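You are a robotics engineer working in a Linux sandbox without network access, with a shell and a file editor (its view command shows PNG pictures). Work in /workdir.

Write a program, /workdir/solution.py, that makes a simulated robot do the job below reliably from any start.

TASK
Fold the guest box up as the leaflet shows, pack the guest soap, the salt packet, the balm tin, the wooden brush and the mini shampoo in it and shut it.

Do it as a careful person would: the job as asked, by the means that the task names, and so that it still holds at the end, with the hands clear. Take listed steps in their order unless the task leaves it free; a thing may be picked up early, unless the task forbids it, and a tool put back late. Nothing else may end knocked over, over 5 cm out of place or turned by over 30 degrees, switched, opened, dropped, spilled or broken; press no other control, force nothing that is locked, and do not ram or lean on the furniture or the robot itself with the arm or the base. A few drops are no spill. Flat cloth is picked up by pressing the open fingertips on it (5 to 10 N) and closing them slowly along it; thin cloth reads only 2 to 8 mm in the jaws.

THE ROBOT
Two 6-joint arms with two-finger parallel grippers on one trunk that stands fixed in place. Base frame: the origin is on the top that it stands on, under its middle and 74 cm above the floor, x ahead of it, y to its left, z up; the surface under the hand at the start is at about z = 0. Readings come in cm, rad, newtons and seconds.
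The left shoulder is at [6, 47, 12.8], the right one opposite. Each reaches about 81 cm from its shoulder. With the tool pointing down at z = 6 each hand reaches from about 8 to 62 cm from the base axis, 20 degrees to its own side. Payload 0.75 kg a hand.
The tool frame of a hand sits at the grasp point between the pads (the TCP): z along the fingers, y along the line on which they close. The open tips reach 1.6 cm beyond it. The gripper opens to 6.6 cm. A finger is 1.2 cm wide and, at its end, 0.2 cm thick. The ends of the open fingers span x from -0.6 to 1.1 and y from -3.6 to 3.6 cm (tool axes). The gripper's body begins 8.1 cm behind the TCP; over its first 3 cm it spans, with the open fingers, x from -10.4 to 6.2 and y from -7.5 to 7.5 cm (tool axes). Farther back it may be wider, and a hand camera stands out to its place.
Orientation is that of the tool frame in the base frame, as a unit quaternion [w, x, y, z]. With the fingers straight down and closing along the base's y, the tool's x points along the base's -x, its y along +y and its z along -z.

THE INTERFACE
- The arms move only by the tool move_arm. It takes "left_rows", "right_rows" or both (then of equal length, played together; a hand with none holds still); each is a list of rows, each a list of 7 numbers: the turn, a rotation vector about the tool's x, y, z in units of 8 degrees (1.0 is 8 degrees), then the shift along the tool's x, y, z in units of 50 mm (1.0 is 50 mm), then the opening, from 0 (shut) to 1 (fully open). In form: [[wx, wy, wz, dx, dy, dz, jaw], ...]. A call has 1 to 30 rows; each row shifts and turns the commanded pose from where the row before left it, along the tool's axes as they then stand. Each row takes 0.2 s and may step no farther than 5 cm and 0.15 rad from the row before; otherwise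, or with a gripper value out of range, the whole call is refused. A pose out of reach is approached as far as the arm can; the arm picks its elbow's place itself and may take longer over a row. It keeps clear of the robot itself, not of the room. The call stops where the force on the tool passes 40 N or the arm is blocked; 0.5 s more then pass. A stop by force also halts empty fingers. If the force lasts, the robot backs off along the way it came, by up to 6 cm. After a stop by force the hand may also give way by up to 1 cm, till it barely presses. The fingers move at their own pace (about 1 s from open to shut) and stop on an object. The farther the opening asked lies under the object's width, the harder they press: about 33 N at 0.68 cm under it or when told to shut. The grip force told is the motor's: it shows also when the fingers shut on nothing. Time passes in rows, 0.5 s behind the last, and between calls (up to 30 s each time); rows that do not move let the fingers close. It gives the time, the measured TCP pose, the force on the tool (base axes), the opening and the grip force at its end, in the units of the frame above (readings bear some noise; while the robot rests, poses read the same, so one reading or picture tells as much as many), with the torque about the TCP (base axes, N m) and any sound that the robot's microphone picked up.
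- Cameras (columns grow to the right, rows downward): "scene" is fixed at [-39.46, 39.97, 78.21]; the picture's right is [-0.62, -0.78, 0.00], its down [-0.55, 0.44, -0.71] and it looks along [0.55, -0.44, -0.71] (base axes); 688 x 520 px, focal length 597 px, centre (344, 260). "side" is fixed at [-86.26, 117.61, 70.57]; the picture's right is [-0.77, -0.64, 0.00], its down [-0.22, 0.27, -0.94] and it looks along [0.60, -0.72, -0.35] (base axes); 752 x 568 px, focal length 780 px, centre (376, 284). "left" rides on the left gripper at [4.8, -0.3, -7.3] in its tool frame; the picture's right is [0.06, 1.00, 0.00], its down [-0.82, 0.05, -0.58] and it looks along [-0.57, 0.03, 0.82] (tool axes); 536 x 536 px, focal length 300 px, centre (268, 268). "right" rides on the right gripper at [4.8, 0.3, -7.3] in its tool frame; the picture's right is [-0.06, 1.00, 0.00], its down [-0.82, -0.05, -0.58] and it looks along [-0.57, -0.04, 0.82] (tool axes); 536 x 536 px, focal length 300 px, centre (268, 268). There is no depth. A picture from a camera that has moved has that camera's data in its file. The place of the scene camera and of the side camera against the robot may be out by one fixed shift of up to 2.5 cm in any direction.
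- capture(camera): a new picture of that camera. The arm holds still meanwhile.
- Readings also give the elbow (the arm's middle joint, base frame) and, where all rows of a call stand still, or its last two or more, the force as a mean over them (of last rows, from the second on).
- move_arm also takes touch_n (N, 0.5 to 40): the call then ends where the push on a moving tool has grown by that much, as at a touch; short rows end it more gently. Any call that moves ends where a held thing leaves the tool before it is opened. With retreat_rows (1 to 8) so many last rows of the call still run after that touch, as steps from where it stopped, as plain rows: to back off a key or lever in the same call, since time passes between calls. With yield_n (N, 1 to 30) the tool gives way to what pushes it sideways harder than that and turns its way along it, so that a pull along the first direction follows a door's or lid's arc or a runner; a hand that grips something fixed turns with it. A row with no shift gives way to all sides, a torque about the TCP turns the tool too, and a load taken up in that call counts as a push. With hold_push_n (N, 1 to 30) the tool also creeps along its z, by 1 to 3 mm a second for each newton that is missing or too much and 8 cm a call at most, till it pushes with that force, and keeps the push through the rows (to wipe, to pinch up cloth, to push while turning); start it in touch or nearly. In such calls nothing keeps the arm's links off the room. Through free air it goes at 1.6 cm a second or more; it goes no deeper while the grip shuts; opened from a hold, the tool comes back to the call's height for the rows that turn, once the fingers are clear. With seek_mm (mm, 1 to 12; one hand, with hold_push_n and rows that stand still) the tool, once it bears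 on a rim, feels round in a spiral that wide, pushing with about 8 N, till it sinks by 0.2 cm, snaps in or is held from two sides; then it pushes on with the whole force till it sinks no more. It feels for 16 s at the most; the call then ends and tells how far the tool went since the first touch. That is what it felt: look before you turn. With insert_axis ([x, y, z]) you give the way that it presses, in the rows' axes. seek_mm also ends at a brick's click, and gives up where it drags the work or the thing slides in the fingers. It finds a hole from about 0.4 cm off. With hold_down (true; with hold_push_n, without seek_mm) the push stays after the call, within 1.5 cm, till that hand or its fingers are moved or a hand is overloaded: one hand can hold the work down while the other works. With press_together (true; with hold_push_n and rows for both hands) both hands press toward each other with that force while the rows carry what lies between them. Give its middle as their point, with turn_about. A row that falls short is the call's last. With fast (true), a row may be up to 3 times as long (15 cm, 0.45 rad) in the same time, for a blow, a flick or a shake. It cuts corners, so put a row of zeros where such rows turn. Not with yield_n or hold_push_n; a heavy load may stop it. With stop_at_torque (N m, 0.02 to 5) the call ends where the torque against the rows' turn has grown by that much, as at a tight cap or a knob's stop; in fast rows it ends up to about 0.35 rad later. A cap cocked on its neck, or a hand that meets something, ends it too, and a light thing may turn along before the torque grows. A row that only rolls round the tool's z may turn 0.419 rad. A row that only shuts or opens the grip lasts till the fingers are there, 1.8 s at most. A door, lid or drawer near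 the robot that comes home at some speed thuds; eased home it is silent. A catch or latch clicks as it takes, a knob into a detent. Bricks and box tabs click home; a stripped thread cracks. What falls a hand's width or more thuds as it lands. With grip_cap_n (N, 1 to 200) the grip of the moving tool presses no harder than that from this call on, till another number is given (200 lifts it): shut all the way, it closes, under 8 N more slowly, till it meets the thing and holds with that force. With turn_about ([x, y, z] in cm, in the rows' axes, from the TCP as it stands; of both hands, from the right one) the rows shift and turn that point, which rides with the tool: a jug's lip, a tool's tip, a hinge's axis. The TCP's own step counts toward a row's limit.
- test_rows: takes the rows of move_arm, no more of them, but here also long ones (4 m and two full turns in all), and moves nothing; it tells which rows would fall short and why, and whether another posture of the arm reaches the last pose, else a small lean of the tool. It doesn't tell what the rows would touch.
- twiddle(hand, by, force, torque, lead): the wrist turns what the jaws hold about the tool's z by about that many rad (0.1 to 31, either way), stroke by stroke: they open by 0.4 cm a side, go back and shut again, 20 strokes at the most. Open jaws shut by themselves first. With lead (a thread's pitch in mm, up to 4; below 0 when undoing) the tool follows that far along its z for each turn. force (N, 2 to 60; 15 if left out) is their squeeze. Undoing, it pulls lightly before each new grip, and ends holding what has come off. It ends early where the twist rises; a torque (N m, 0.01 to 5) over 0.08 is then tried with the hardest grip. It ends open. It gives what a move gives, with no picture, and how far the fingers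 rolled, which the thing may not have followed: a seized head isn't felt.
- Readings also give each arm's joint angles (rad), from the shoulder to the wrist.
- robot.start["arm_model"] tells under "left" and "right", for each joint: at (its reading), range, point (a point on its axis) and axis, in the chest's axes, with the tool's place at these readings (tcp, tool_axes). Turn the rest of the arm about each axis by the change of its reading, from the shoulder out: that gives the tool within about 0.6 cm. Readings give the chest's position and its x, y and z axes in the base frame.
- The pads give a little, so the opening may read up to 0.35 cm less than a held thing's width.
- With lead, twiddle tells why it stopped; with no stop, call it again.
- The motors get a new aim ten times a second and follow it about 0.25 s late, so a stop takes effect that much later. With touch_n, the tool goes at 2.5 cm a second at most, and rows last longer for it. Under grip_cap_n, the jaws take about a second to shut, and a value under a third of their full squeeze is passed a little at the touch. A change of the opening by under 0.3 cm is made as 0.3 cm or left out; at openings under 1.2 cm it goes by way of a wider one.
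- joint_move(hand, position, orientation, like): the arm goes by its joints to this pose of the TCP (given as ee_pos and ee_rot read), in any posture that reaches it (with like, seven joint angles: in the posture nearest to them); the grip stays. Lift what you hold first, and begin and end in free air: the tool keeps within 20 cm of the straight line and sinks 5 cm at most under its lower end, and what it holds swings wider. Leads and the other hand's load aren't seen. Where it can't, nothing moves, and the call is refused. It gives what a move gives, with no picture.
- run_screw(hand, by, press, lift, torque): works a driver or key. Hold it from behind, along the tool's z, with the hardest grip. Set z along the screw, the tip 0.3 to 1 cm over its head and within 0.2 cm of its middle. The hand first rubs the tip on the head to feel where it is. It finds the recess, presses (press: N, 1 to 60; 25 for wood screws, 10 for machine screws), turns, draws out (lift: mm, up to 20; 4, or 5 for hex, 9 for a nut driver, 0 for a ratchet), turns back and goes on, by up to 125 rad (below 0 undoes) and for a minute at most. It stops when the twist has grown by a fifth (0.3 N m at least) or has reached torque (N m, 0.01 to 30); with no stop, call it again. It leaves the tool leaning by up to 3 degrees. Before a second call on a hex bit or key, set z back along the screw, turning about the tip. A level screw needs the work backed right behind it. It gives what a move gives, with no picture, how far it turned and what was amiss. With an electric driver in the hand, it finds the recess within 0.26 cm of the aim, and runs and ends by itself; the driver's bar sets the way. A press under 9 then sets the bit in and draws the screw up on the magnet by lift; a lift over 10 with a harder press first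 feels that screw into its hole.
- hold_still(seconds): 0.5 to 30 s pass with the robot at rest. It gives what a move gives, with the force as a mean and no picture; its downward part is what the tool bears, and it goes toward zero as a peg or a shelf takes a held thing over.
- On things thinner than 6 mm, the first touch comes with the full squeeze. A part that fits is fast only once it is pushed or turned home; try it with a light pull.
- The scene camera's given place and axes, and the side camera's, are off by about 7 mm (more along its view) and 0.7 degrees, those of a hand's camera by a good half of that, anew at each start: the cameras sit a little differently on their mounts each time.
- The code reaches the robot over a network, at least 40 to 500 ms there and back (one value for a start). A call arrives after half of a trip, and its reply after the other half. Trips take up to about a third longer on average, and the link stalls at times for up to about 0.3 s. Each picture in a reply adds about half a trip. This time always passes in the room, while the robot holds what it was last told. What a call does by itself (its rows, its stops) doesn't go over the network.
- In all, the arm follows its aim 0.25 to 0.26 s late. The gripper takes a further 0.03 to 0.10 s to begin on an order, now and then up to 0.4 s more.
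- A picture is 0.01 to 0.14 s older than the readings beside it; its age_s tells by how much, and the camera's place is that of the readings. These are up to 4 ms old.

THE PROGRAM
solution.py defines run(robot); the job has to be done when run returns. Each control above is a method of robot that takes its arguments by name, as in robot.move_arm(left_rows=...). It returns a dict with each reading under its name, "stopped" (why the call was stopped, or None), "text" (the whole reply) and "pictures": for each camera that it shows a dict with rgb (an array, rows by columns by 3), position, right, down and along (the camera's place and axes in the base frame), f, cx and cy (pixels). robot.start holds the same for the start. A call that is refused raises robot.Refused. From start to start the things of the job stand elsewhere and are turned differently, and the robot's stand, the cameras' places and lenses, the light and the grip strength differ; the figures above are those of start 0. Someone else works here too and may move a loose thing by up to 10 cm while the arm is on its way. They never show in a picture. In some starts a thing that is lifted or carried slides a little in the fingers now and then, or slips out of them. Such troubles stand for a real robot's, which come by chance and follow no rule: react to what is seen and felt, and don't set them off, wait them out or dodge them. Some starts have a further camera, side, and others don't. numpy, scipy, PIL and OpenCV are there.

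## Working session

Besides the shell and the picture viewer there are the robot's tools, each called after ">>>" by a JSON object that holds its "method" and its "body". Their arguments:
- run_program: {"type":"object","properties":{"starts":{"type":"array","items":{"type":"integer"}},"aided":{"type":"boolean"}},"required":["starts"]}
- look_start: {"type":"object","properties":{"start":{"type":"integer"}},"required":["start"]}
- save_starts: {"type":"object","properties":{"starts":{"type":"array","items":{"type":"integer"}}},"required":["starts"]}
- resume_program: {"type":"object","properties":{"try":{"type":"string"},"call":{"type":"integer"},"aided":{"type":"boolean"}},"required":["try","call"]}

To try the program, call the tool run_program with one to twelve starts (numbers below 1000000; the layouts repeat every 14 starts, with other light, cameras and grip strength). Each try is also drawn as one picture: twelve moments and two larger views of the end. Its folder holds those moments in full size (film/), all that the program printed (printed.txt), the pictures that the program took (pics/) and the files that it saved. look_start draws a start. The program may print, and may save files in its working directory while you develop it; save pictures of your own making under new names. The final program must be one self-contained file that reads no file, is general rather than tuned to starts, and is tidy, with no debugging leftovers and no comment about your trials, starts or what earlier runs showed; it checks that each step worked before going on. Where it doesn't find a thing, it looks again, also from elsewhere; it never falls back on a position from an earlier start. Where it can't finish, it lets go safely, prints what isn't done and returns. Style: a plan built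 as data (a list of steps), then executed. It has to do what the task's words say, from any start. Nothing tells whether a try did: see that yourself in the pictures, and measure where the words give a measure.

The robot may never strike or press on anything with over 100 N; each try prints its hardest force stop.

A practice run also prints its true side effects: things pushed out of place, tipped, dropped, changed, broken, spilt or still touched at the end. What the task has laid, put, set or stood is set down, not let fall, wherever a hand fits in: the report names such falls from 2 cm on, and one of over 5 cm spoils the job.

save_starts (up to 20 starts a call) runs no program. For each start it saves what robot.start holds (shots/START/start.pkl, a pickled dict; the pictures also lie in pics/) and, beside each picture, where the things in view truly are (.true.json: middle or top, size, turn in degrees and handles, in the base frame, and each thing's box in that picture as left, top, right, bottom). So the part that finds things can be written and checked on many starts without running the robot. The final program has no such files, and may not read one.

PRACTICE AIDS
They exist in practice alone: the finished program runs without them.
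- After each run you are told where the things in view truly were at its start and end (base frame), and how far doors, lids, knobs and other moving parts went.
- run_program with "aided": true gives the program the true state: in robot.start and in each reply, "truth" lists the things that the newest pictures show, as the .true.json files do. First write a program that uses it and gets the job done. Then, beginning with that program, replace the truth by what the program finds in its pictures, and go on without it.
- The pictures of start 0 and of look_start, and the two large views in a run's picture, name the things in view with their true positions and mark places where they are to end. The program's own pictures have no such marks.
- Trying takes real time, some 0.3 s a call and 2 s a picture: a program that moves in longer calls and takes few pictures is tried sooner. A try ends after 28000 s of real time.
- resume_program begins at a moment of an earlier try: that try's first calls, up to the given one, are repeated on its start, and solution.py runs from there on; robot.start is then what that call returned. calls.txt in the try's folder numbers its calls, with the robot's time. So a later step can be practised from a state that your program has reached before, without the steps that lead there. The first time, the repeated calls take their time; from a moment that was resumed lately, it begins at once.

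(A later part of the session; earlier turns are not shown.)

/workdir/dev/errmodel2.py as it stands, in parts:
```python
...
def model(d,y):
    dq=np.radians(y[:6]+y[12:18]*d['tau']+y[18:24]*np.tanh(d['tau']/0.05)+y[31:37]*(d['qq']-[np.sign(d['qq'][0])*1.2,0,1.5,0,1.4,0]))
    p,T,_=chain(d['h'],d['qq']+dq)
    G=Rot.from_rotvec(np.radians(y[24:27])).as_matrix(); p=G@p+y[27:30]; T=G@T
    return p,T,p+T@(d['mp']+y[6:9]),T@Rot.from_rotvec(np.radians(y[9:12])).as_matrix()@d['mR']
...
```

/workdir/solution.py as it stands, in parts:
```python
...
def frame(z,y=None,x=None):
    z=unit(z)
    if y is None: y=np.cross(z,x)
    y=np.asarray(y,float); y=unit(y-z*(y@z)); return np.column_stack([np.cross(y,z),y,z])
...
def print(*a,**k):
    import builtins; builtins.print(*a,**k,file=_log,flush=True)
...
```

View /workdir/tmp/a.png

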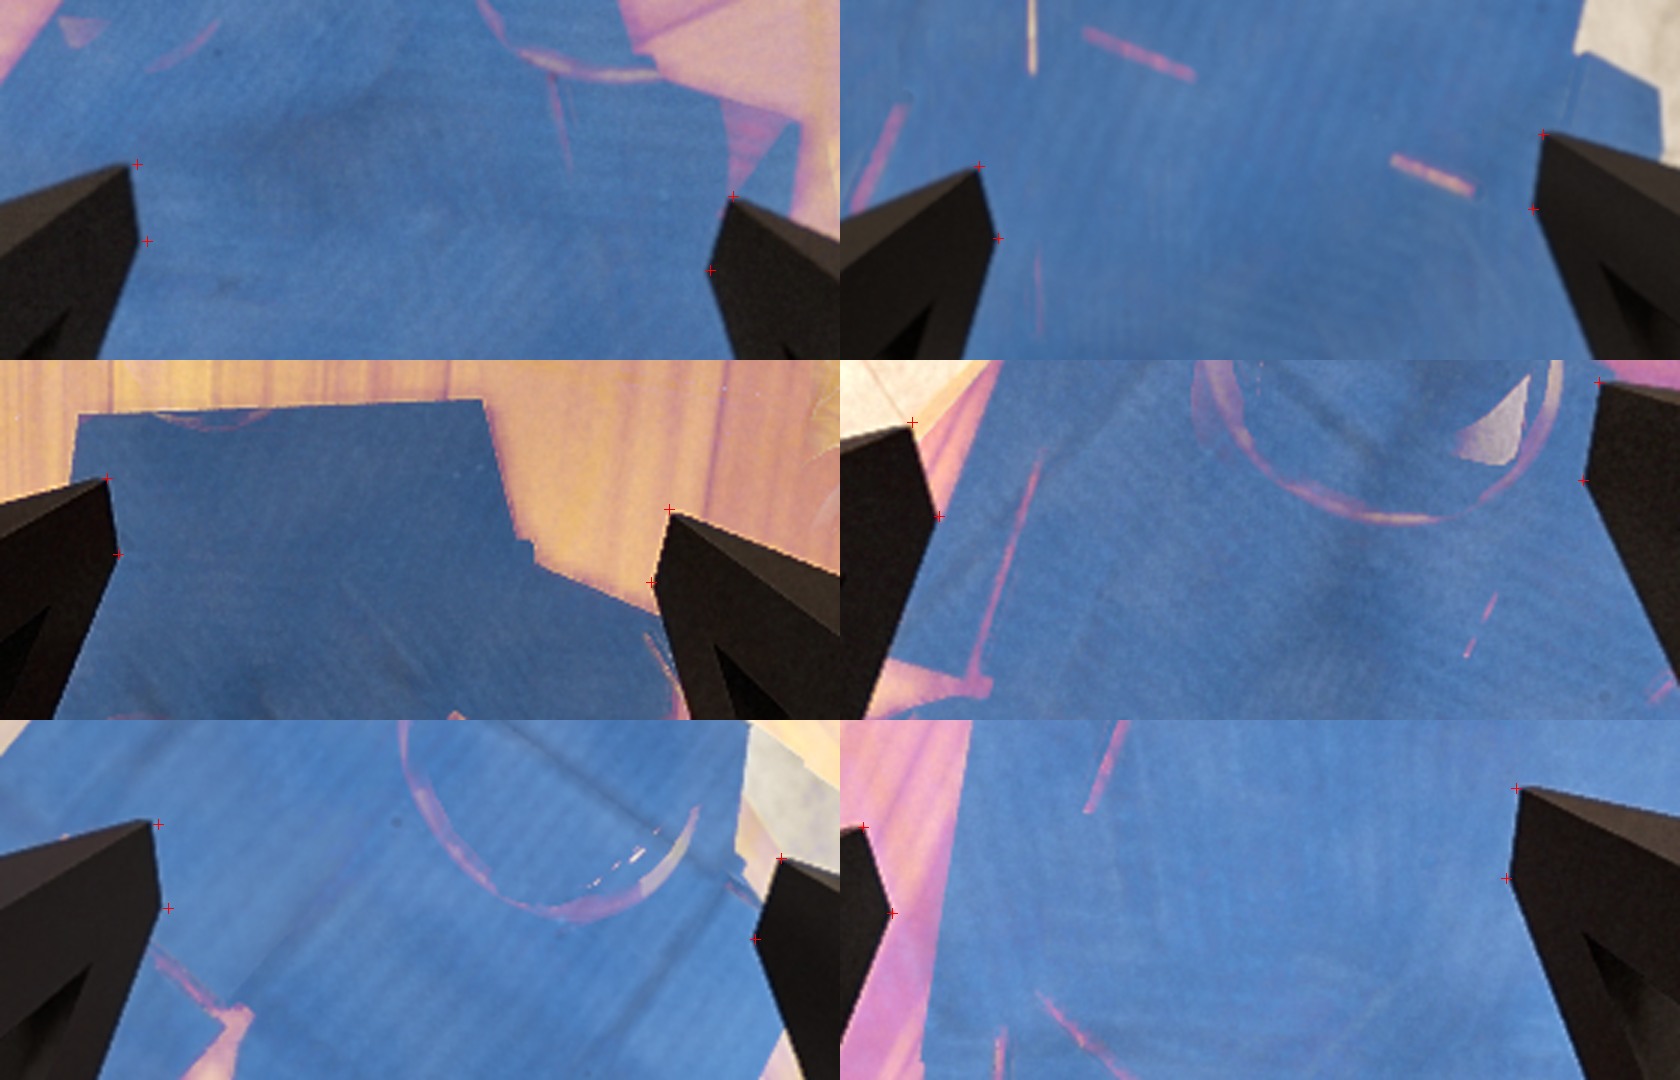

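```bash
cd /workdir; mkdir -p src; cat > src/a_kin.py <<'EOF'
import cv2
import numpy as np
from scipy.ndimage import map_coordinates
from scipy.optimize import least_squares
from scipy.spatial.transform import Rotation

# Lengths are in cm. Angles are in degrees, except joint angles and rotation vectors.

HANDS = ("left", "right")


# ---------------------------------------------------------------- geometry

def vec(*values):
    return np.array(values, float)


def unit(v):
    v = np.asarray(v, float)
    return v / np.linalg.norm(v)


def sin(angle):
    return np.sin(np.radians(angle))


def cos(angle):
    return np.cos(np.radians(angle))


def wrap(angle, period=360.0):
    return (angle + period / 2) % period - period / 2


def heading(v):
    return np.degrees(np.arctan2(v[1], v[0]))


def from_rotvec(v):
    return cv2.Rodrigues(np.asarray(v, float))[0]


def to_rotvec(matrix):
    return Rotation.from_matrix(matrix).as_rotvec()


def turn(axis, angle):
    return from_rotvec(unit(axis) * np.radians(angle))


X, Y, Z = np.eye(3)


class Pose:
    """A rigid transform: a place p and a matrix of axes R."""

    def __init__(self, p=(0, 0, 0), R=np.eye(3)):
        self.p, self.R = np.array(p, float), R

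    def __matmul__(self, other):
        if isinstance(other, Pose):
            return Pose(self.p + self.R @ other.p, self.R @ other.R)
        return np.asarray(other, float) @ self.R.T + self.p

    def inverse(self):
        return Pose(-self.R.T @ self.p, self.R.T)

    def shifted(self, shift):
        return Pose(self.p + shift, self.R)

    def toward(self, other, share):
        spin = from_rotvec(to_rotvec(self.R.T @ other.R) * share)
        return Pose(self.p + (other.p - self.p) * share, self.R @ spin)


def on_table(x, y, yaw):
    return Pose((x, y, 0), turn(Z, yaw))


def hinged(point, axis, angle):
    R = turn(axis, angle)
    return Pose(point - R @ point, R)


def axes(along, camera_side):
    """Tool axes with the fingers pointing along one direction and the camera on a given side."""
    z = unit(along)
    y = unit(np.cross(z, camera_side))
    return np.column_stack([np.cross(y, z), y, z])


# ---------------------------------------------------------------- arm kinematics

SHOULDER = {"left": vec(6, 47, 12.82), "right": vec(6, -47, 12.82)}
UPPER_ARM, FOREARM = vec(5.955, 0, 30), 30.0
TIP = vec(0.35, 0, 1.6)                 # the middle between the fingertips, from the TCP
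WRIST = vec(0, 0, -20) - TIP            # the wrist's centre, from that middle
FLANGE = np.column_stack([-Z, Y, X])
JOINT_LOW = vec(-3.0, -1.8, 0.25, -3.0, -1.8, -3.0)
JOINT_HIGH = vec(3.0, 1.2, 3.08, 3.0, 2.17, 3.0)


def arm_chain(hand, q):
    """The elbow's place and the fingertip pose at these joint angles."""
    waist = from_rotvec(Z * q[0])
    elbow = SHOULDER[hand] + waist @ from_rotvec(Y * q[1]) @ UPPER_ARM
    fore = waist @ from_rotvec(Y * (q[1] + q[2] - np.pi / 2))
    R = fore @ from_rotvec(X * q[3]) @ from_rotvec(Y * q[4]) @ from_rotvec(X * q[5]) @ FLANGE
    return elbow, Pose(elbow + fore[:, 0] * FOREARM - R @ WRIST, R)


def forward(hand, q):
    return arm_chain(hand, q)[1]


def inverse(hand, pose):
    """Joint angles for a fingertip pose; out of reach, those of the stretched arm."""
    w = pose @ WRIST - SHOULDER[hand]
    upper = np.linalg.norm(UPPER_ARM)
    reach = np.clip(np.linalg.norm(w), 2, upper + FOREARM - 1e-6)
    lift = np.arccos((upper ** 2 + reach ** 2 - FOREARM ** 2) / (2 * upper * reach))
    bend = np.arccos((reach ** 2 - upper ** 2 - FOREARM ** 2) / (2 * upper * FOREARM))
    rise = np.arctan2(w[2], np.hypot(w[0], w[1])) + lift
    waist = np.arctan2(w[1], w[0])
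    shoulder = np.arctan2(UPPER_ARM[2], UPPER_ARM[0]) - rise
    M = (from_rotvec(Z * waist) @ from_rotvec(Y * (bend - rise))).T @ pose.R @ FLANGE.T
    return vec(waist, shoulder, np.pi / 2 - shoulder - rise + bend, np.arctan2(M[1, 0], -M[2, 0]),
               np.arccos(np.clip(M[0, 0], -1, 1)), np.arctan2(M[0, 1], M[0, 2]))


MOUNT = {"left": Pose((4.8, -0.3, -7.3) - TIP, from_rotvec((-0.490, -0.462, 1.459))),
         "right": Pose((4.8, 0.3, -7.3) - TIP, from_rotvec((-0.469, -0.498, 1.574)))}
ERROR_SPREAD = np.r_[np.radians([0.8, 0.6, 0.8, 3, 3, 3]), [0.7, 0.7, 0.5], np.radians([0.3] * 3),
                     [0.7] * 3, np.radians([0.25] * 3)]


class Calibration:
    """How an arm differs from its readings: joint offsets, its base's place, its camera's mount."""

    def __init__(self, hand, values=np.zeros(18)):
        self.hand, self.values = hand, values
        self.offsets = values[:6]
        tilt = from_rotvec(values[9:12])
        self.base = Pose(SHOULDER[hand] - tilt @ SHOULDER[hand] + values[6:9], tilt)
        self.mount = Pose(MOUNT[hand].p + values[12:15], from_rotvec(values[15:]) @ MOUNT[hand].R)

    def pose(self, q):
        return self.base @ forward(self.hand, q + self.offsets)

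    def joints(self, pose):
        return inverse(self.hand, self.base.inverse() @ pose) - self.offsets

    def camera(self, q):
        return self.pose(q) @ self.mount


EOF
cat > src/b_motion.py <<'EOF'
# ---------------------------------------------------------------- motion

class Failure(Exception):
    """A step did not work."""


FULL_GAP = 6.59
DEAD_BAND = np.radians([0, 0, 0, 0, 0, 0])


class Arm:
    def __init__(self, hand, reply):
        self.hand = hand
        self.model = Calibration(hand)
        self.read(reply)
        self.jaw = self.gap if self.gap > 0.6 else 0.0
        self.resume()

    def read(self, reply):
        w, x, y, z = reply[self.hand + "_ee_rot"]
        tcp = Pose(reply[self.hand + "_ee_pos"], Rotation.from_quat([x, y, z, w]).as_matrix())
        self.q = inverse(self.hand, tcp @ Pose(TIP))
        self.gap = reply[self.hand + "_finger_gap"]
        self.force = vec(*reply[self.hand + "_contact_force"])

    def resume(self):
        """Take the measured posture as the commanded one, as the robot does after a stop."""
        self.sent, self.wanted, self.lead = self.q, self.q, np.zeros(6)

    @property
    def pose(self):
        return self.model.pose(self.q)

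    @property
    def goal(self):
        return self.model.pose(self.wanted)

    def reaches(self, pose, margin=0.0):
        q = self.model.joints(pose)
        return bool(np.all(q > JOINT_LOW + margin) and np.all(q < JOINT_HIGH - margin))

    def row(self, q, jaw):
        """The row that leads to q; each joint is sent on by what its friction holds it back."""
        self.lead = np.clip(self.lead + 6 * (q - self.wanted), -DEAD_BAND, DEAD_BAND)
        before = forward(self.hand, self.sent) @ Pose(-TIP)
        self.wanted, self.sent, self.jaw = q, q + self.lead, jaw
        step = before.inverse() @ forward(self.hand, self.sent) @ Pose(-TIP)
        return [float(v) for v in (*np.degrees(to_rotvec(step.R)) / 8, *step.p / 5, min(1, jaw / FULL_GAP))]


def rows_between(a, b, pace):
    travel = max(np.linalg.norm(a.p - b.p), np.linalg.norm(a @ -TIP - b @ -TIP))
    spin = np.linalg.norm(to_rotvec(a.R.T @ b.R))
    return max(1, int(np.ceil(max(travel / pace, spin / 0.115))))


class Arms:
    """Both arms, moved by true fingertip poses."""

    def __init__(self, robot):
        self.robot = robot
        self.arm = {hand: Arm(hand, robot.start) for hand in HANDS}
        self.reply = robot.start

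    def __getitem__(self, hand):
        return self.arm[hand]

    def track(self, hand, way, pace):
        """Rows as (joints, jaw). A way lists poses, and numbers that set the jaw and take one row."""
        arm = self.arm[hand]
        pose, q, jaw, rows = arm.goal, arm.wanted, arm.jaw, []
        for point in way:
            if isinstance(point, tuple):
                point, jaw = point
            if not isinstance(point, Pose):
                jaw = jaw if point is None else point
                rows.append((q, jaw))
                continue
            count = rows_between(pose, point, pace)
            for k in range(1, count + 1):
                between = pose.toward(point, k / count)
                if not arm.reaches(between):
                    raise Failure(f"the {hand} hand cannot reach {between.p.round(1)} {arm.model.joints(between).round(2)}")
                q = arm.model.joints(between)
                rows.append((q, jaw))
            pose = point
        return rows

    def move(self, ways, pace=3.0, **options):
        """Play the hands' ways together. Returns whether they ran to their ends."""
        tracks = {hand: self.track(hand, way, pace) for hand, way in ways.items()}
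        length = max(map(len, tracks.values()))
        for first in range(0, length, 30):
            rows = {hand + "_rows": [self.arm[hand].row(*track[min(k, len(track) - 1)])
                                     for k in range(first, min(first + 30, length))]
                    for hand, track in tracks.items()}
            self.reply = self.robot.move_arm(**rows, **options)
            for arm in self.arm.values():
                arm.read(self.reply)
            if self.reply["stopped"] or "out of reach" in self.reply["text"]:
                for hand in ways:
                    self.arm[hand].resume()
                return False
        return True

    def swing(self, hand, pose):
        """A way to the pose that is straight in the joints, and so within reach all along."""
        arm = self.arm[hand]
        start, end = arm.wanted, arm.model.joints(pose)
        fine = [arm.model.pose(start + (end - start) * s) for s in np.linspace(0, 1, 121)]
        way = [fine[0]]
        for here, ahead in zip(fine[1:], fine[2:]):
            if rows_between(way[-1], ahead, 3.0) > 1:
                way.append(here)
        return way[1:] + [pose]


EOF
cat > src/c_vision.py <<'EOF'
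# ---------------------------------------------------------------- pictures

CARD = 0.3
OUTLINE = np.array([
    (0, -20.25), (3.6, -20.25), (3.7, -20.56), (6.9, -20.56), (7.0, -20.25), (9.08, -20.25), (9.37, -15.13),
    (9.37, -14.46), (9.9, -14.83), (13.73, -14.83), (14.76, -12.8), (14.76, -8.83), (14.95, -8.83),
    (14.95, 8.83), (14.76, 8.83), (14.76, 12.8), (13.73, 14.83), (9.9, 14.83), (9.2, 14.99), (10.42, 15.36),
    (11.81, 16.71), (12.86, 18.32), (13.68, 19.97), (13.68, 29.22), (9.24, 31.03), (9.24, 31.77),
    (8.68, 31.8), (7.53, 36.2), (0, 36.2)])


def outline_samples(spacing=0.5):
    """Points on the flat blank's rim and their outward normals."""
    points, normals = [], []
    for a, b in zip(OUTLINE, OUTLINE[1:]):
        length = np.linalg.norm(b - a)
        count = int(length / spacing) if length > 0.9 else 0
        for k in range(count):
            points.append([*(a + (b - a) * (k + 0.5) / count), CARD])
            normals.append([(b - a)[1] / length, (a - b)[0] / length, 0])
    mirror = vec(-1, 1, 1)
    return np.r_[points, points * mirror], np.r_[normals, normals * mirror]


RIM, RIM_NORMALS = outline_samples()


def sample(image, pixels):
    return map_coordinates(image, [pixels[..., 1] - 0.5, pixels[..., 0] - 0.5], order=1, mode="nearest")


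class View:
    """A picture, with its camera's pose as far as that is known."""

    def __init__(self, name, picture, arm=None):
        self.name, self.rgb = name, np.asarray(picture["rgb"])
        self.f, self.centre = picture["f"], vec(picture["cx"], picture["cy"])
        given = np.column_stack([picture["right"], picture["down"], picture["along"]])
        self.camera = Pose(picture["position"], Rotation.from_matrix(given).as_matrix())
        if arm is not None:
            self.q, self.gap = arm.q, arm.gap
            self.camera = arm.model.camera(arm.q)
        smooth = cv2.GaussianBlur(self.rgb, (0, 0), 0.7).astype(np.float32)
        red, blue = smooth[..., 0], smooth[..., 2]
        self.blueness = (blue - red) / (blue + red + 25)
        card = ((self.blueness > 0.22) & (blue > 55)).astype(np.uint8)
        self.card = cv2.morphologyEx(card, cv2.MORPH_CLOSE, np.ones((5, 5), np.uint8))
        self.ground = ((self.blueness < 0.08) & (smooth.max(2) > 95) & (self.card == 0)).astype(np.uint8)
        self.outside = (cv2.distanceTransform(self.ground, cv2.DIST_L2, 5)
                        - cv2.distanceTransform(self.card, cv2.DIST_L2, 5))

    def pixels(self, points, camera=None):
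        local = (camera or self.camera).inverse() @ points
        return local[..., :2] / np.maximum(local[..., 2:], 0.5) * self.f + self.centre

    def shows(self, pixels, margin=3):
        size = vec(*self.rgb.shape[1::-1])
        return np.all((pixels > margin) & (pixels < size - margin), axis=-1)

    def card_edges(self, pixels, normals, span):
        """Near each pixel, along its normal, the place where the card ends, and whether there is one."""
        steps = np.arange(-span, span + 0.1, 0.5)
        profile = sample(self.blueness, pixels[:, None] + normals[:, None] * steps[:, None])
        drop = profile[:, :-2] - profile[:, 2:]
        peak = drop.max(1)
        near = abs(np.arange(drop.shape[1]) - drop.argmax(1)[:, None]) < 4
        weight = np.clip(drop - peak[:, None] / 2, 0, None) * near
        edges = pixels + normals * (weight @ steps[1:-1] / (weight.sum(1) + 1e-9) + 0.8)[:, None]
        found = (self.shows(pixels, span) & (peak > 0.08) & (sample(self.blueness, edges - 3.5 * normals) > 0.22)
                 & (sample(self.ground.astype(np.float32), edges + 4 * normals) > 0.5))
        return edges, found


def rim_seen_from(camera):
    """The rim's points at the height at which this camera (in the blank's frame) sees the card end."""
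    points = RIM.copy()
    points[((camera.p - RIM) * RIM_NORMALS).sum(1) > 0, 2] = 0.18
    return points


def match_blank(view, camera):
    """Fit the camera's pose in the flat blank's frame. Gives it with the rim points and their edges."""
    def moved(x):
        return Pose(camera.p + x[:3], from_rotvec(x[3:] / 30) @ camera.R)

    x = np.zeros(6)
    for _ in range(3):
        points = RIM[view.shows(view.pixels(RIM, moved(x)), 8)]
        if len(points) < 30:
            return None
        x = least_squares(lambda x: np.r_[sample(view.outside, view.pixels(points, moved(x))), 1.5 * x],
                          x, loss="soft_l1", f_scale=3, max_nfev=30).x
    for span in (8, 4, 3):
        points = rim_seen_from(moved(x))
        pixels = view.pixels(points, moved(x))
        along = view.pixels(points + 0.05 * np.cross(RIM_NORMALS, Z), moved(x)) - pixels
        normals = np.c_[along[:, 1], -along[:, 0]] / (np.linalg.norm(along, axis=1)[:, None] + 1e-9)
        edges, found = view.card_edges(pixels, normals, span)
        if found.sum() < 50:
            return None
        points, edges, normals = points[found], edges[found], normals[found]
        fit = least_squares(lambda x: np.r_[((view.pixels(points, moved(x)) - edges) * normals).sum(1), 0.25 * x],
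                            x, loss="soft_l1", f_scale=0.7)
        x = fit.x
    good = abs(fit.fun[:-6]) < 1.0
    return moved(x), points[good], edges[good], normals[good]


FINGER_CORNERS = np.array([(0.5, -3.34, 0), (0.5, 3.34, 0)])


def fingertip_pixels(views):
    """Where the open fingers' near corners lie in a hand camera's pictures."""
    bright = np.max([view.rgb.max(2) for view in views], axis=0).astype(np.float32)
    bright = cv2.resize(cv2.GaussianBlur(bright, (0, 0), 0.6), None, fx=3, fy=3, interpolation=cv2.INTER_CUBIC)
    rows, columns = np.nonzero(cv2.morphologyEx((bright < 100).astype(np.uint8), cv2.MORPH_OPEN, np.ones((3, 3))))
    dark = (np.c_[columns, rows] + 0.5) / 3
    corners = []
    for side, expected in zip((1, -1), views[0].pixels(FINGER_CORNERS, MOUNT[views[0].name])):
        near = dark[np.linalg.norm(dark - expected, axis=1) < 85]
        if len(near) == 0:
            return None
        corners.append(near[np.argmax(near @ vec(0.55 * side, -0.83))] + vec(0.4 * side, -0.6))
    return np.array(corners)


def fit_calibration(sightings, placements, models):
    """Fit the arms' errors and the blank's placements to sightings (view, placement's index, match)."""
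    hands = [hand for hand in HANDS if any(view.name == hand for view, _, _ in sightings)]
    tips = {hand: fingertip_pixels([view for view, _, _ in sightings if view.name == hand]) for hand in hands}
    count = 3 * len(placements)

    def unpack(x):
        errors = x[count:].reshape(-1, 18) * ERROR_SPREAD
        return x[:count].reshape(-1, 3), {hand: Calibration(hand, e) for hand, e in zip(hands, errors)}

    def misfit(x):
        places, fitted = unpack(x)
        parts = [x[count:]]
        for view, index, (_, points, edges, normals) in sightings:
            camera = on_table(*places[index]).inverse() @ fitted[view.name].camera(view.q)
            parts.append(((view.pixels(points, camera) - edges) * normals).sum(1) / 2)
        for hand in hands:
            if tips[hand] is not None:
                view = next(view for view, _, _ in sightings if view.name == hand)
                parts.append((view.pixels(FINGER_CORNERS, fitted[hand].mount) - tips[hand]).ravel())
        return np.concatenate(parts)

    start = np.concatenate([np.ravel(placements)] + [models[hand].values / ERROR_SPREAD for hand in hands])
    fit = least_squares(misfit, start, loss="soft_l1", f_scale=2, max_nfev=25)
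    return (*unpack(fit.x), 2 * np.std(fit.fun))


def looking(hand, place, target, top):
    """The fingertip pose at which the hand's camera looks from a place at a target, with a given top side."""
    along = unit(np.asarray(target, float) - place)
    right = unit(np.cross(along, top))
    return Pose(place, np.column_stack([right, np.cross(along, right), along])) @ MOUNT[hand].inverse()


EOF
cat > dev/dbg.py <<'EOF'
import pickle, builtins, os, traceback, time
from PIL import Image
np.set_printoptions(precision=2,suppress=True,linewidth=220)
_log=open('log.txt','w')
def log(*a): builtins.print(*a,file=_log,flush=True)
LOC={'back wall':(0,9.15),'front wall':(0,-9.15),'right side':(9.64,0),'left side':(-9.64,0)}
class Spy:
    """Wraps the robot: counts calls, keeps the truth, saves pictures."""
    def __init__(s,robot):
        s.r=robot; s.start=robot.start; s.Refused=robot.Refused; s.n=0; s.T={}; s.note(robot.start); s.rec=[]
    def note(s,r):
        s.seen=[t['name'] for t in r.get('truth') or []]
        for t in r.get('truth') or []: s.T[t['name']]=t
    def pose(s):
        t=s.T['guest box']; a=[(0,0)]; b=[t['centre'][:2]]
        for n in s.seen:
            if n[10:] in LOC: a.append(LOC[n[10:]]); b.append(s.T[n]['pivot'][:2])
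        if len(a)<3: return vec(*b[0],t['yaw'])
        if 'guest box' not in s.seen: a,b=a[1:],b[1:]
        a=np.array(a)@[1,1j]; b=np.array(b)@[1,1j]; th=np.angle(((b-b.mean())*np.conj(a-a.mean())).sum()); c=b.mean()-a.mean()*np.exp(1j*th)
        return vec(c.real,c.imag,np.degrees(th))
    def state(s):
        if not s.T: return ''
        t=s.T['guest box']
        return (f"box {t['centre']} {t['yaw']:.0f} "+(f"tilt {t['tilt']} " if t['tilt'] else '') if 'guest box' in s.seen else '')+' '.join(''.join(w[0] for w in n.split()[2:]).upper()+f"={s.T[n]['now']:.0f}" for n in sorted(s.seen) if 'now' in s.T[n] and abs(s.T[n]['now'])>1.5)
    def __getattr__(s,name):
        def call(**kw):
            r=getattr(s.r,name)(**kw); s.n+=1; s.note(r)
            if name=='capture':
                c=kw['camera']; Image.fromarray(r['pictures'][c]['rgb']).save(f'c{s.n:03d}_{c}.png'); log(f'#{s.n} cap',c,s.state())
            else:
                extra=[l for l in r['text'].split('\n') if not l.startswith(('time','left_','right_','chest','left joints','right joints','stops so far'))]
                if extra: log('   !!',[e[:170] for e in extra])
            return r
        return call
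_move=Arms.move
def _logged(s,ways,*a,**k):
    ok=_move(s,ways,*a,**k)
    F=getattr(s,'dbgframe',Pose()).inverse()
    for i,h in enumerate(ways):
        A=s[h]
        log(f"#{s.robot.n} t={s.reply['time']:.0f} {h[0]} goal",F@A.goal.p,'at',F@A.pose.p,'F',(F.R@A.force).round(0),'gap',A.gap,'dq',np.degrees(A.q-A.wanted).round(1),s.robot.state() if i==0 else '')
        s.robot.rec.append((h,A.q,A.wanted,A.sent,A.force))
    return ok
Arms.move=_logged
PARK=vec(0.9,-0.55,1.55,0,1.9,0)
def park(arms,*hands):
    arms.move({h:arms.swing(h,arms[h].model.pose(PARK*[1 if h=='right' else -1,1,1,1,1,1])) for h in hands})
def cap(arms,*names):
    for n in names: v=View(n,arms.robot.capture(camera=n)['pictures'][n],arms.arm.get(n))
    return v
VIEWS={'right':[((14,-22,24),(0,0),100),((18,-14,23),(0,4),-20),((12,-5,25),(0,12),-150),((20,-25,24),(2,-2),-90),((16,0,24),(2,14),150)],
       'left':[((14,16,25),(0,22),-100),((20,8,24),(0,18),20),((13,0,25),(0,10),150),((17,-8,23),(0,2),80),((15,-6,24),(0,6),-140)]}
def calibrate(arms):
    place=arms.robot.pose(); S=[]
    park(arms,*HANDS)
    for h in ('right','left'):
        for cam,tg,roll in VIEWS[h]:
            cam=vec(*cam); top=turn(Z,roll)@unit((SHOULDER[h]-cam)*[1,1,0])
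            pose=looking(h,cam,on_table(*place)@vec(*tg,0),top)
            if not arms[h].reaches(pose): log('skip',h,cam,arms[h].model.joints(pose)); continue
            arms.move({h:arms.swing(h,pose)+[None]})
            v=cap(arms,h); m=match_blank(v,on_table(*place).inverse()@v.camera)
            if m: S.append((v,0,m)); log(len(m[1]))
        park(arms,h)
    t=time.time(); places,models,rms=fit_calibration(S,[place],{h:arms[h].model for h in HANDS})
    log('cal',time.time()-t,rms,places,place)
    G=on_table(*place)@on_table(*places[0]).inverse()
    for h in HANDS:
        b=G@models[h].base; v=models[h].values.copy(); v[9:12]=to_rotvec(b.R); v[6:9]=b@SHOULDER[h]-SHOULDER[h]
        arms[h].model=Calibration(h,v); log(h,v.round(4).tolist())
def run(robot):
    arms=Arms(Spy(robot))
    try: experiment(arms,arms.robot)
    except Exception: log(traceback.format_exc())
    pickle.dump(arms.robot.rec,open('rec.pkl','wb'))
EOF
cat > dev/mk.sh <<'EOF'
#!/bin/bash
cd /workdir; cat src/*.py dev/dbg.py - > solution.py; python3 -m py_compile solution.py
EOF
chmod +x dev/mk.sh; dev/mk.sh <<'EOF'
def experiment(arms,spy):
    calibrate(arms)
    B=on_table(*spy.pose()); arms.dbgframe=B
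    RL=axes((0,-sin(30),-cos(30)),Y)
    arms.move({'left':[0]+arms.swing('left',B@Pose((3,7.5,6),RL))})
    for z in (3,2,1,0.5,0,-0.5,-1,-2,-3): arms.move({'left':[B@Pose((3,7.5,z),RL)]})
    cap(arms,'left','scene')
EOF
```

```text
(no output)
```

>>> {"method": "run_program", "body": {"starts": [0,7], "aided": true}}

```text
start 0: the program ran to its end; ended at 97 s after 37 calls; force stops 0; side effects: guest box is still touched; picture: runs/007_start0/film.png
truly, at the start (base frame, cm): guest box middle [6.9, -17.6, 0.2], turned -6.0 degrees; guest soap middle [36.8, -44.6, 1.1], turned 117.0 degrees; guest box inside top [6.9, -17.5, 0.3], turned -6.0 degrees; salt packet middle [38.5, 27.4, 1.1], turned -124.0 degrees; balm tin middle [25.6, -33.0, 1.0], turned 54.0 degrees; wooden brush middle [4.0, 30.7, 1.1], turned 99.0 degrees; mini shampoo middle [23.2, 28.4, 1.1], turned -113.0 degrees; guest box leaflet middle [38.9, -0.6, 13.3], turned -77.0 degrees; guest box right lid wing middle [20.5, 4.6, 0.2], turned to 0.0 degrees (shut 90.0, open 0.0); guest box right side middle [19.2, -18.9, 0.2], turned to 0.0 degrees (shut 90.0, open 0.0); guest box right front ear middle [18.0, -30.6, 0.2], turned to -0.0 degrees (shut 90.0, open 0.0); guest box right back ear middle [20.3, -7.2, 0.2], turned to 0.0 degrees (shut 90.0, open 0.0); guest box lid flap middle [10.3, 16.2, 0.2], turned to 0.0 degrees (shut 90.0, open 0.0); guest box lid middle [9.2, 5.4, 0.2], turned to 0.0 degrees (shut 90.0, open 0.0); pocket tissue pack middle [54.0, 37.0, 5.3], turned -98.0 degrees; guest box front wall middle [5.7, -29.4, 0.2], turned to -0.0 degrees (shut 90.0, open 0.0)
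truly, at the end (base frame, cm): guest box middle [7.0, -18.5, 0.2], turned -6.0 degrees; guest soap middle [36.8, -44.6, 1.1], turned 117.0 degrees; guest box inside top [7.0, -18.4, 0.3], turned -6.0 degrees; salt packet middle [38.5, 27.4, 1.1], turned -124.0 degrees; balm tin middle [25.6, -33.0, 1.0], turned 54.0 degrees; wooden brush middle [4.0, 30.7, 1.1], turned 99.0 degrees; mini shampoo middle [23.2, 28.4, 1.1], turned -113.0 degrees; guest box back wall middle [8.2, -6.8, 0.2], turned to 0.1 degrees (shut 90.0, open 0.0); guest box right back ear middle [20.4, -8.1, 0.2], turned to 0.1 degrees (shut 90.0, open 0.0); guest box right side middle [19.3, -19.8, 0.2], turned to 0.1 degrees (shut 90.0, open 0.0); guest box lid middle [9.3, 4.5, 0.2], turned to -0.1 degrees (shut 90.0, open 0.0); guest box left back ear middle [-4.0, -5.6, 0.2], turned to 0.2 degrees (shut 90.0, open 0.0); guest box right lid wing middle [20.6, 3.7, 0.2], turned to 0.0 degrees (shut 90.0, open 0.0); guest box left side middle [-5.2, -17.3, 0.2], turned to 0.1 degrees (shut 90.0, open 0.0); guest box front wall middle [5.8, -30.3, 0.2], turned to 0.2 degrees (shut 90.0, open 0.0); guest box left lid wing middle [-1.9, 5.9, 0.2], turned to -0.0 degrees (shut 90.0, open 0.0)
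truly, parts that move: guest box right lid wing turns from 90 (shut) to 0 (open) degrees: 0 at the start, 0 to 0 on the way, 0 at the end; guest box right side turns from 90 (shut) to 0 (open) degrees: 0 at the start, 0 to 0.1 on the way, 0.1 at the end; guest box right front ear turns from 90 (shut) to 0 (open) degrees: -0 at the start, -0 to -0 on the way, -0 at the end; guest box right back ear turns from 90 (shut) to 0 (open) degrees: 0 at the start, 0 to 0.1 on the way, 0.1 at the end; guest box lid flap turns from 90 (shut) to 0 (open) degrees: 0 at the start, 0 to 0 on the way, 0 at the end; guest box lid turns from 90 (shut) to 0 (open) degrees: 0 at the start, -0.1 to 0 on the way, -0.1 at the end; guest box front wall turns from 90 (shut) to 0 (open) degrees: -0 at the start, -0 to 0.2 on the way, 0.2 at the end; guest box wall top turns from 90 (shut) to 0 (open) degrees: -0 at the start, -0 to -0 on the way, -0 at the end

start 7: the program ran to its end; ended at 99 s after 37 calls; force stops 0; side effects: guest box is still touched; picture: runs/007_start7/film.png
truly, at the start (base frame, cm): guest box middle [7.2, -19.6, 0.2], turned 5.0 degrees; guest soap middle [43.3, -38.6, 1.1], turned 79.0 degrees; guest box inside top [7.2, -19.4, 0.3], turned 5.0 degrees; salt packet middle [24.2, 30.7, 1.1], turned 14.0 degrees; balm tin middle [28.7, -36.0, 1.0], turned 167.0 degrees; wooden brush middle [1.7, 25.2, 1.1], turned -95.0 degrees; mini shampoo middle [15.8, 29.6, 1.1], turned 83.0 degrees; guest box leaflet middle [46.2, -1.3, 13.3], turned -82.0 degrees; guest box right back ear middle [18.4, -6.8, 0.2], turned to 0.0 degrees (shut 90.0, open 0.0); guest box right lid wing middle [16.3, 4.8, 0.2], turned to 0.0 degrees (shut 90.0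, open 0.0); guest box right side middle [19.5, -18.5, 0.2], turned to 0.0 degrees (shut 90.0, open 0.0); bath salts jar middle [55.0, -54.0, 5.5], turned -90.0 degrees; guest box lid middle [5.1, 3.4, 0.2], turned to 0.0 degrees (shut 90.0, open 0.0); guest box back wall middle [6.1, -7.8, 0.2], turned to -0.0 degrees (shut 90.0, open 0.0); guest box right front ear middle [20.5, -30.2, 0.2], turned to -0.0 degrees (shut 90.0, open 0.0); guest box lid flap middle [4.1, 14.2, 0.2], turned to 0.0 degrees (shut 90.0, open 0.0)
truly, at the end (base frame, cm): guest box middle [7.2, -20.5, 0.2], turned 5.0 degrees; guest soap middle [43.3, -38.6, 1.1], turned 79.0 degrees; guest box inside top [7.2, -20.3, 0.3], turned 5.0 degrees; salt packet middle [24.2, 30.7, 1.1], turned 14.0 degrees; balm tin middle [28.7, -36.0, 1.0], turned 167.0 degrees; wooden brush middle [1.7, 25.2, 1.1], turned -95.0 degrees; mini shampoo middle [15.8, 29.6, 1.1], turned 83.0 degrees; guest box back wall middle [6.1, -8.7, 0.2], turned to 0.2 degrees (shut 90.0, open 0.0); guest box right back ear middle [18.4, -7.7, 0.2], turned to 0.1 degrees (shut 90.0, open 0.0); guest box right side middle [19.5, -19.4, 0.2], turned to 0.1 degrees (shut 90.0, open 0.0); guest box lid middle [5.1, 2.6, 0.2], turned to -0.2 degrees (shut 90.0, open 0.0); guest box left back ear middle [-6.1, -9.8, 0.2], turned to 0.2 degrees (shut 90.0, open 0.0); guest box right lid wing middle [16.3, 3.9, 0.2], turned to 0.0 degrees (shut 90.0, open 0.0); guest box left side middle [-5.1, -21.6, 0.2], turned to 0.1 degrees (shut 90.0, open 0.0); guest box front wall middle [8.2, -32.2, 0.2], turned to 0.2 degrees (shut 90.0, open 0.0); guest box left lid wing middle [-6.1, 1.9, 0.2], turned to 0.0 degrees (shut 90.0, open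 0.0)
truly, parts that move: guest box right back ear turns from 90 (shut) to 0 (open) degrees: 0 at the start, 0 to 0.1 on the way, 0.1 at the end; guest box right lid wing turns from 90 (shut) to 0 (open) degrees: 0 at the start, 0 to 0 on the way, 0 at the end; guest box right side turns from 90 (shut) to 0 (open) degrees: 0 at the start, 0 to 0.1 on the way, 0.1 at the end; guest box lid turns from 90 (shut) to 0 (open) degrees: 0 at the start, -0.2 to 0 on the way, -0.2 at the end; guest box back wall turns from 90 (shut) to 0 (open) degrees: -0 at the start, -0 to 0.2 on the way, 0.2 at the end; guest box right front ear turns from 90 (shut) to 0 (open) degrees: -0 at the start, -0 to -0 on the way, -0 at the end; guest box lid flap turns from 90 (shut) to 0 (open) degrees: 0 at the start, 0 to 0 on the way, 0 at the end; guest box wall top turns from 90 (shut) to 0 (open) degrees: -0 at the start, -0 to -0 on the way, -0 at the end
```

```bash
cd /workdir; cat runs/007_start0/log.txt | grep -v ' cap '| sed 's/box.*//' | cut -c1-200; tail -17 runs/007_start7/log.txt | sed 's/box.*//'
```

```text
#1 t=3 l goal [18.1  31.75 36.66] at [18.13 31.57 36.71] F [ 0. -2.  2.] gap 6.59 dq [-0.5 -0.1  0.   0.2 -0.5 -0.5] 
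#1 t=3 r goal [ 18.1  -31.75  36.66] at [ 18.24 -31.64  36.59] F [1. 1. 2.] gap 6.59 dq [ 0.1  0.   0.2 -0.2 -0.5  0.2] 
#2 t=8 r goal [ 12.66 -20.39  14.27] at [ 12.83 -20.4   14.69] F [-1.  0.  2.] gap 6.59 dq [ 0.1 -0.3 -0.4 -0.6  0.6  0.8] 
127
#4 t=14 r goal [ 13.07 -15.05  14.42] at [ 13.05 -15.21  14.4 ] F [-1. -3.  0.] gap 6.59 dq [ 0.1 -0.4  0.4 -0.5 -0.3 -0. ] 
103
#6 t=19 r goal [ 9.92 -3.91 15.33] at [10.02 -3.87 14.43] F [ 1.  3. -0.] gap 6.59 dq [ 0.1  1.2 -0.1 -0.5  0.  -0. ] 
87
#8 t=22 r goal [ 14.79 -22.39  15.93] at [ 14.94 -22.2   15.74] F [2. 1. 0.] gap 6.59 dq [ 0.3  0.5 -0.4 -0.1 -0.4  0.5] 
153
#11 t=35 r goal [14.67 -0.44 14.14] at [14.76 -0.58 14.14] F [-0. -1.  1.] gap 6.59 dq [ 0.1 -0.  -0.  -0.5  0.4  0.8] 
148
#13 t=43 r goal [ 18.1  -31.75  36.66] at [ 18.18 -31.73  36.29] F [-0.  0. -2.] gap 6.59 dq [ 0.1 -0.1  0.9 -0.2 -0.6 -0.5] 
#14 t=48 l goal [13.74 11.84 15.96] at [13.91 11.84 16.66] F [0. 0. 1.] gap 6.59 dq [-0.2 -0.6 -0.4  0.8  0.7 -1.1] 
166
#16 t=54 l goal [15.09  6.42 15.48] at [14.92  6.55 15.73] F [-2.  5. -1.] gap 6.59 dq [-0.4 -1.   0.6  0.8 -0.5 -0.1] 
128
#18 t=59 l goal [10.62 -4.12 16.26] at [10.79 -4.19 15.27] F [ 1. -4. -1.] gap 6.59 dq [ 0.   1.2 -0.4  1.1 -0.  -0.3] 
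150
#20 t=63 l goal [ 11.92 -10.69  14.87] at [ 11.71 -10.83  14.61] F [ 1. -2.  0.] gap 6.59 dq [-0.3  0.7 -1.1  0.3  0.  -0.5] 
128
#23 t=74 l goal [13.21 -9.16 14.73] at [13.36 -9.26 13.26] F [ 0. -4. -0.] gap 6.59 dq [-0.1  1.8 -0.5  0.9  0.5 -0.5] 
100
#25 t=81 l goal [18.1  31.75 36.66] at [18.03 31.63 36.81] F [ 1. -1.  1.] gap 6.59 dq [-0.5 -0.3 -0.   0.2 -0.5 -0.1] 
cal 1.4374792575836182 0.758317228107407 [[  6.83 -17.65  -5.1 ]] [  6.91 -17.61  -5.83]
left [0.0163, 0.0072, -0.0109, -0.0265, 0.0502, 0.0252, 0.864, 0.3892, -0.0905, -0.0028, -0.0034, -0.0107, -0.2892, -0.1414, 0.6692, 0.0012, 0.0042, 0.0009]
right [-0.0192, -0.0052, 0.0067, 0.0898, -0.0068, 0.0429, -0.2493, -0.2735, -0.0438, 0.0035, 0.0002, -0.015, -0.2419, 0.1323, -0.1284, -0.0044, -0.0047, 0.0008]
#26 t=88 l goal [3.  7.5 6. ] at [3.22 7.86 6.16] F [-1.  4. -0.] gap 0.0 dq [-0.1 -0.5  0.3  1.9  0.6 -1.5] 
#27 t=89 l goal [3.  7.5 3. ] at [3.18 7.27 3.71] F [ 0. -1.  1.] gap 0.0 dq [-0.1 -0.3 -0.8  1.5  0.7 -1. ] 
#28 t=90 l goal [3.  7.5 2. ] at [3.15 7.3  2.76] F [-0. -1.  2.] gap 0.0 dq [-0.1 -0.5 -0.6  1.4  0.6 -0.9] 
#29 t=91 l goal [3.  7.5 1. ] at [3.15 7.39 1.72] F [ 0. -0.  2.] gap 0.0 dq [-0.1 -0.6 -0.3  1.4  0.4 -1. ] 
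#30 t=92 l goal [3.  7.5 0.5] at [3.15 7.33 1.16] F [-0. -1.  0.] gap 0.0 dq [-0.1 -0.5 -0.5  1.3  0.5 -0.9] 
#31 t=92 l goal [ 3.   7.5 -0. ] at [3.16 7.31 0.72] F [-0. -1.  1.] gap 0.0 dq [-0.1 -0.6 -0.4  1.2  0.4 -0.9] 
#32 t=93 l goal [ 3.   7.5 -0.5] at [3.2  7.19 0.46] F [-1.  1.  6.] gap 0.0 dq [-0.1 -0.7 -0.7  1.3  0.6 -0.9] 
#33 t=94 l goal [ 3.   7.5 -1. ] at [3.21 7.07 0.47] F [-0.  1.  8.] gap 0.0 dq [-0.1 -1.2 -0.6  1.2  0.4 -0.8] 
#34 t=95 l goal [ 3.   7.5 -2. ] at [3.28 6.75 0.48] F [-1.  6. 15.] gap 0.0 dq [-0.1 -2.1 -0.8  1.5  0.4 -1.4] 
#35 t=96 l goal [ 3.   7.5 -3. ] at [3.38 6.39 0.46] F [-1.  6. 19.] gap 0.0 dq [-0.  -2.9 -1.   1.4  0.3 -1.3] 
118
#25 t=82 l goal [18.1  31.75 36.66] at [18.09 31.93 36.77] F [ 0. -2.  3.] gap 6.6 dq [ 0.8 -0.7  0.3 -0.4 -0.5  1.1] 
cal 1.3454136848449707 0.5120904502727402 [[  6.82 -19.38   5.26]] [  7.21 -19.6    5.23]
left [-0.0258, 0.0102, -0.0157, 0.0982, 0.0388, 0.0124, 0.1788, -0.5487, -0.2161, 0.0031, -0.0016, -0.0034, 0.5872, 0.2759, -0.8003, 0.0011, 0.0023, -0.0013]
right [0.0101, -0.002, 0.0116, -0.0347, 0.0234, -0.0309, 0.6287, 0.1089, 0.0235, 0.0006, -0.0025, 0.0007, -0.9168, -0.1632, 0.4547, -0.007, -0.0015, -0.0]
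#26 t=90 l goal [3.  7.5 6. ] at [3.36 8.02 6.48] F [-0.  3.  0.] gap 0.0 dq [ 0.  -1.3  1.3  1.3  0.1 -1. ] 
#27 t=90 l goal [3.  7.5 3. ] at [3.19 7.59 3.88] F [-0. -1.  1.] gap 0.0 dq [ 0.  -1.2  0.5  0.8  0.1 -0.5] 
#28 t=92 l goal [3.  7.5 2. ] at [3.16 7.49 2.79] F [ 0. -1.  1.] gap 0.0 dq [ 0.1 -0.9  0.2  0.5  0.1  0. ] 
#29 t=92 l goal [3.  7.5 1. ] at [3.36 7.44 1.91] F [-0. -1.  2.] gap 0.0 dq [ 0.1 -1.1  0.3  1.5 -0.  -1. ] 
#30 t=93 l goal [3.  7.5 0.5] at [3.38 7.43 1.35] F [ 1. -1.  2.] gap 0.0 dq [ 0.  -1.   0.3  1.9  0.  -1.3] 
#31 t=94 l goal [ 3.   7.5 -0. ] at [3.33 7.42 0.9 ] F [-0. -1.  2.] gap 0.0 dq [ 0.  -1.1  0.3  1.7 -0.  -1.1] 
#32 t=95 l goal [ 3.   7.5 -0.5] at [3.32 7.37 0.54] F [-0. -0.  2.] gap 0.0 dq [ 0.  -1.1  0.1  1.6  0.2 -1. ] 
#33 t=96 l goal [ 3.   7.5 -1. ] at [3.28 7.26 0.51] F [-0.  2.  6.] gap 0.0 dq [ 0.  -1.6  0.1  1.4  0.2 -0.5] 
#34 t=97 l goal [ 3.   7.5 -2. ] at [3.25 6.95 0.5 ] F [ 1.  5. 13.] gap 0.0 dq [ 0.1 -2.5  0.   1.   0.1 -0.1] 
#35 t=98 l goal [ 3.   7.5 -3. ] at [3.23 6.57 0.48] F [-0.  9. 19.] gap 0.0 dq [ 0.  -3.2 -0.2  1.6  0.1 -1. ] 
#36 cap left 
#37 cap scene 
```

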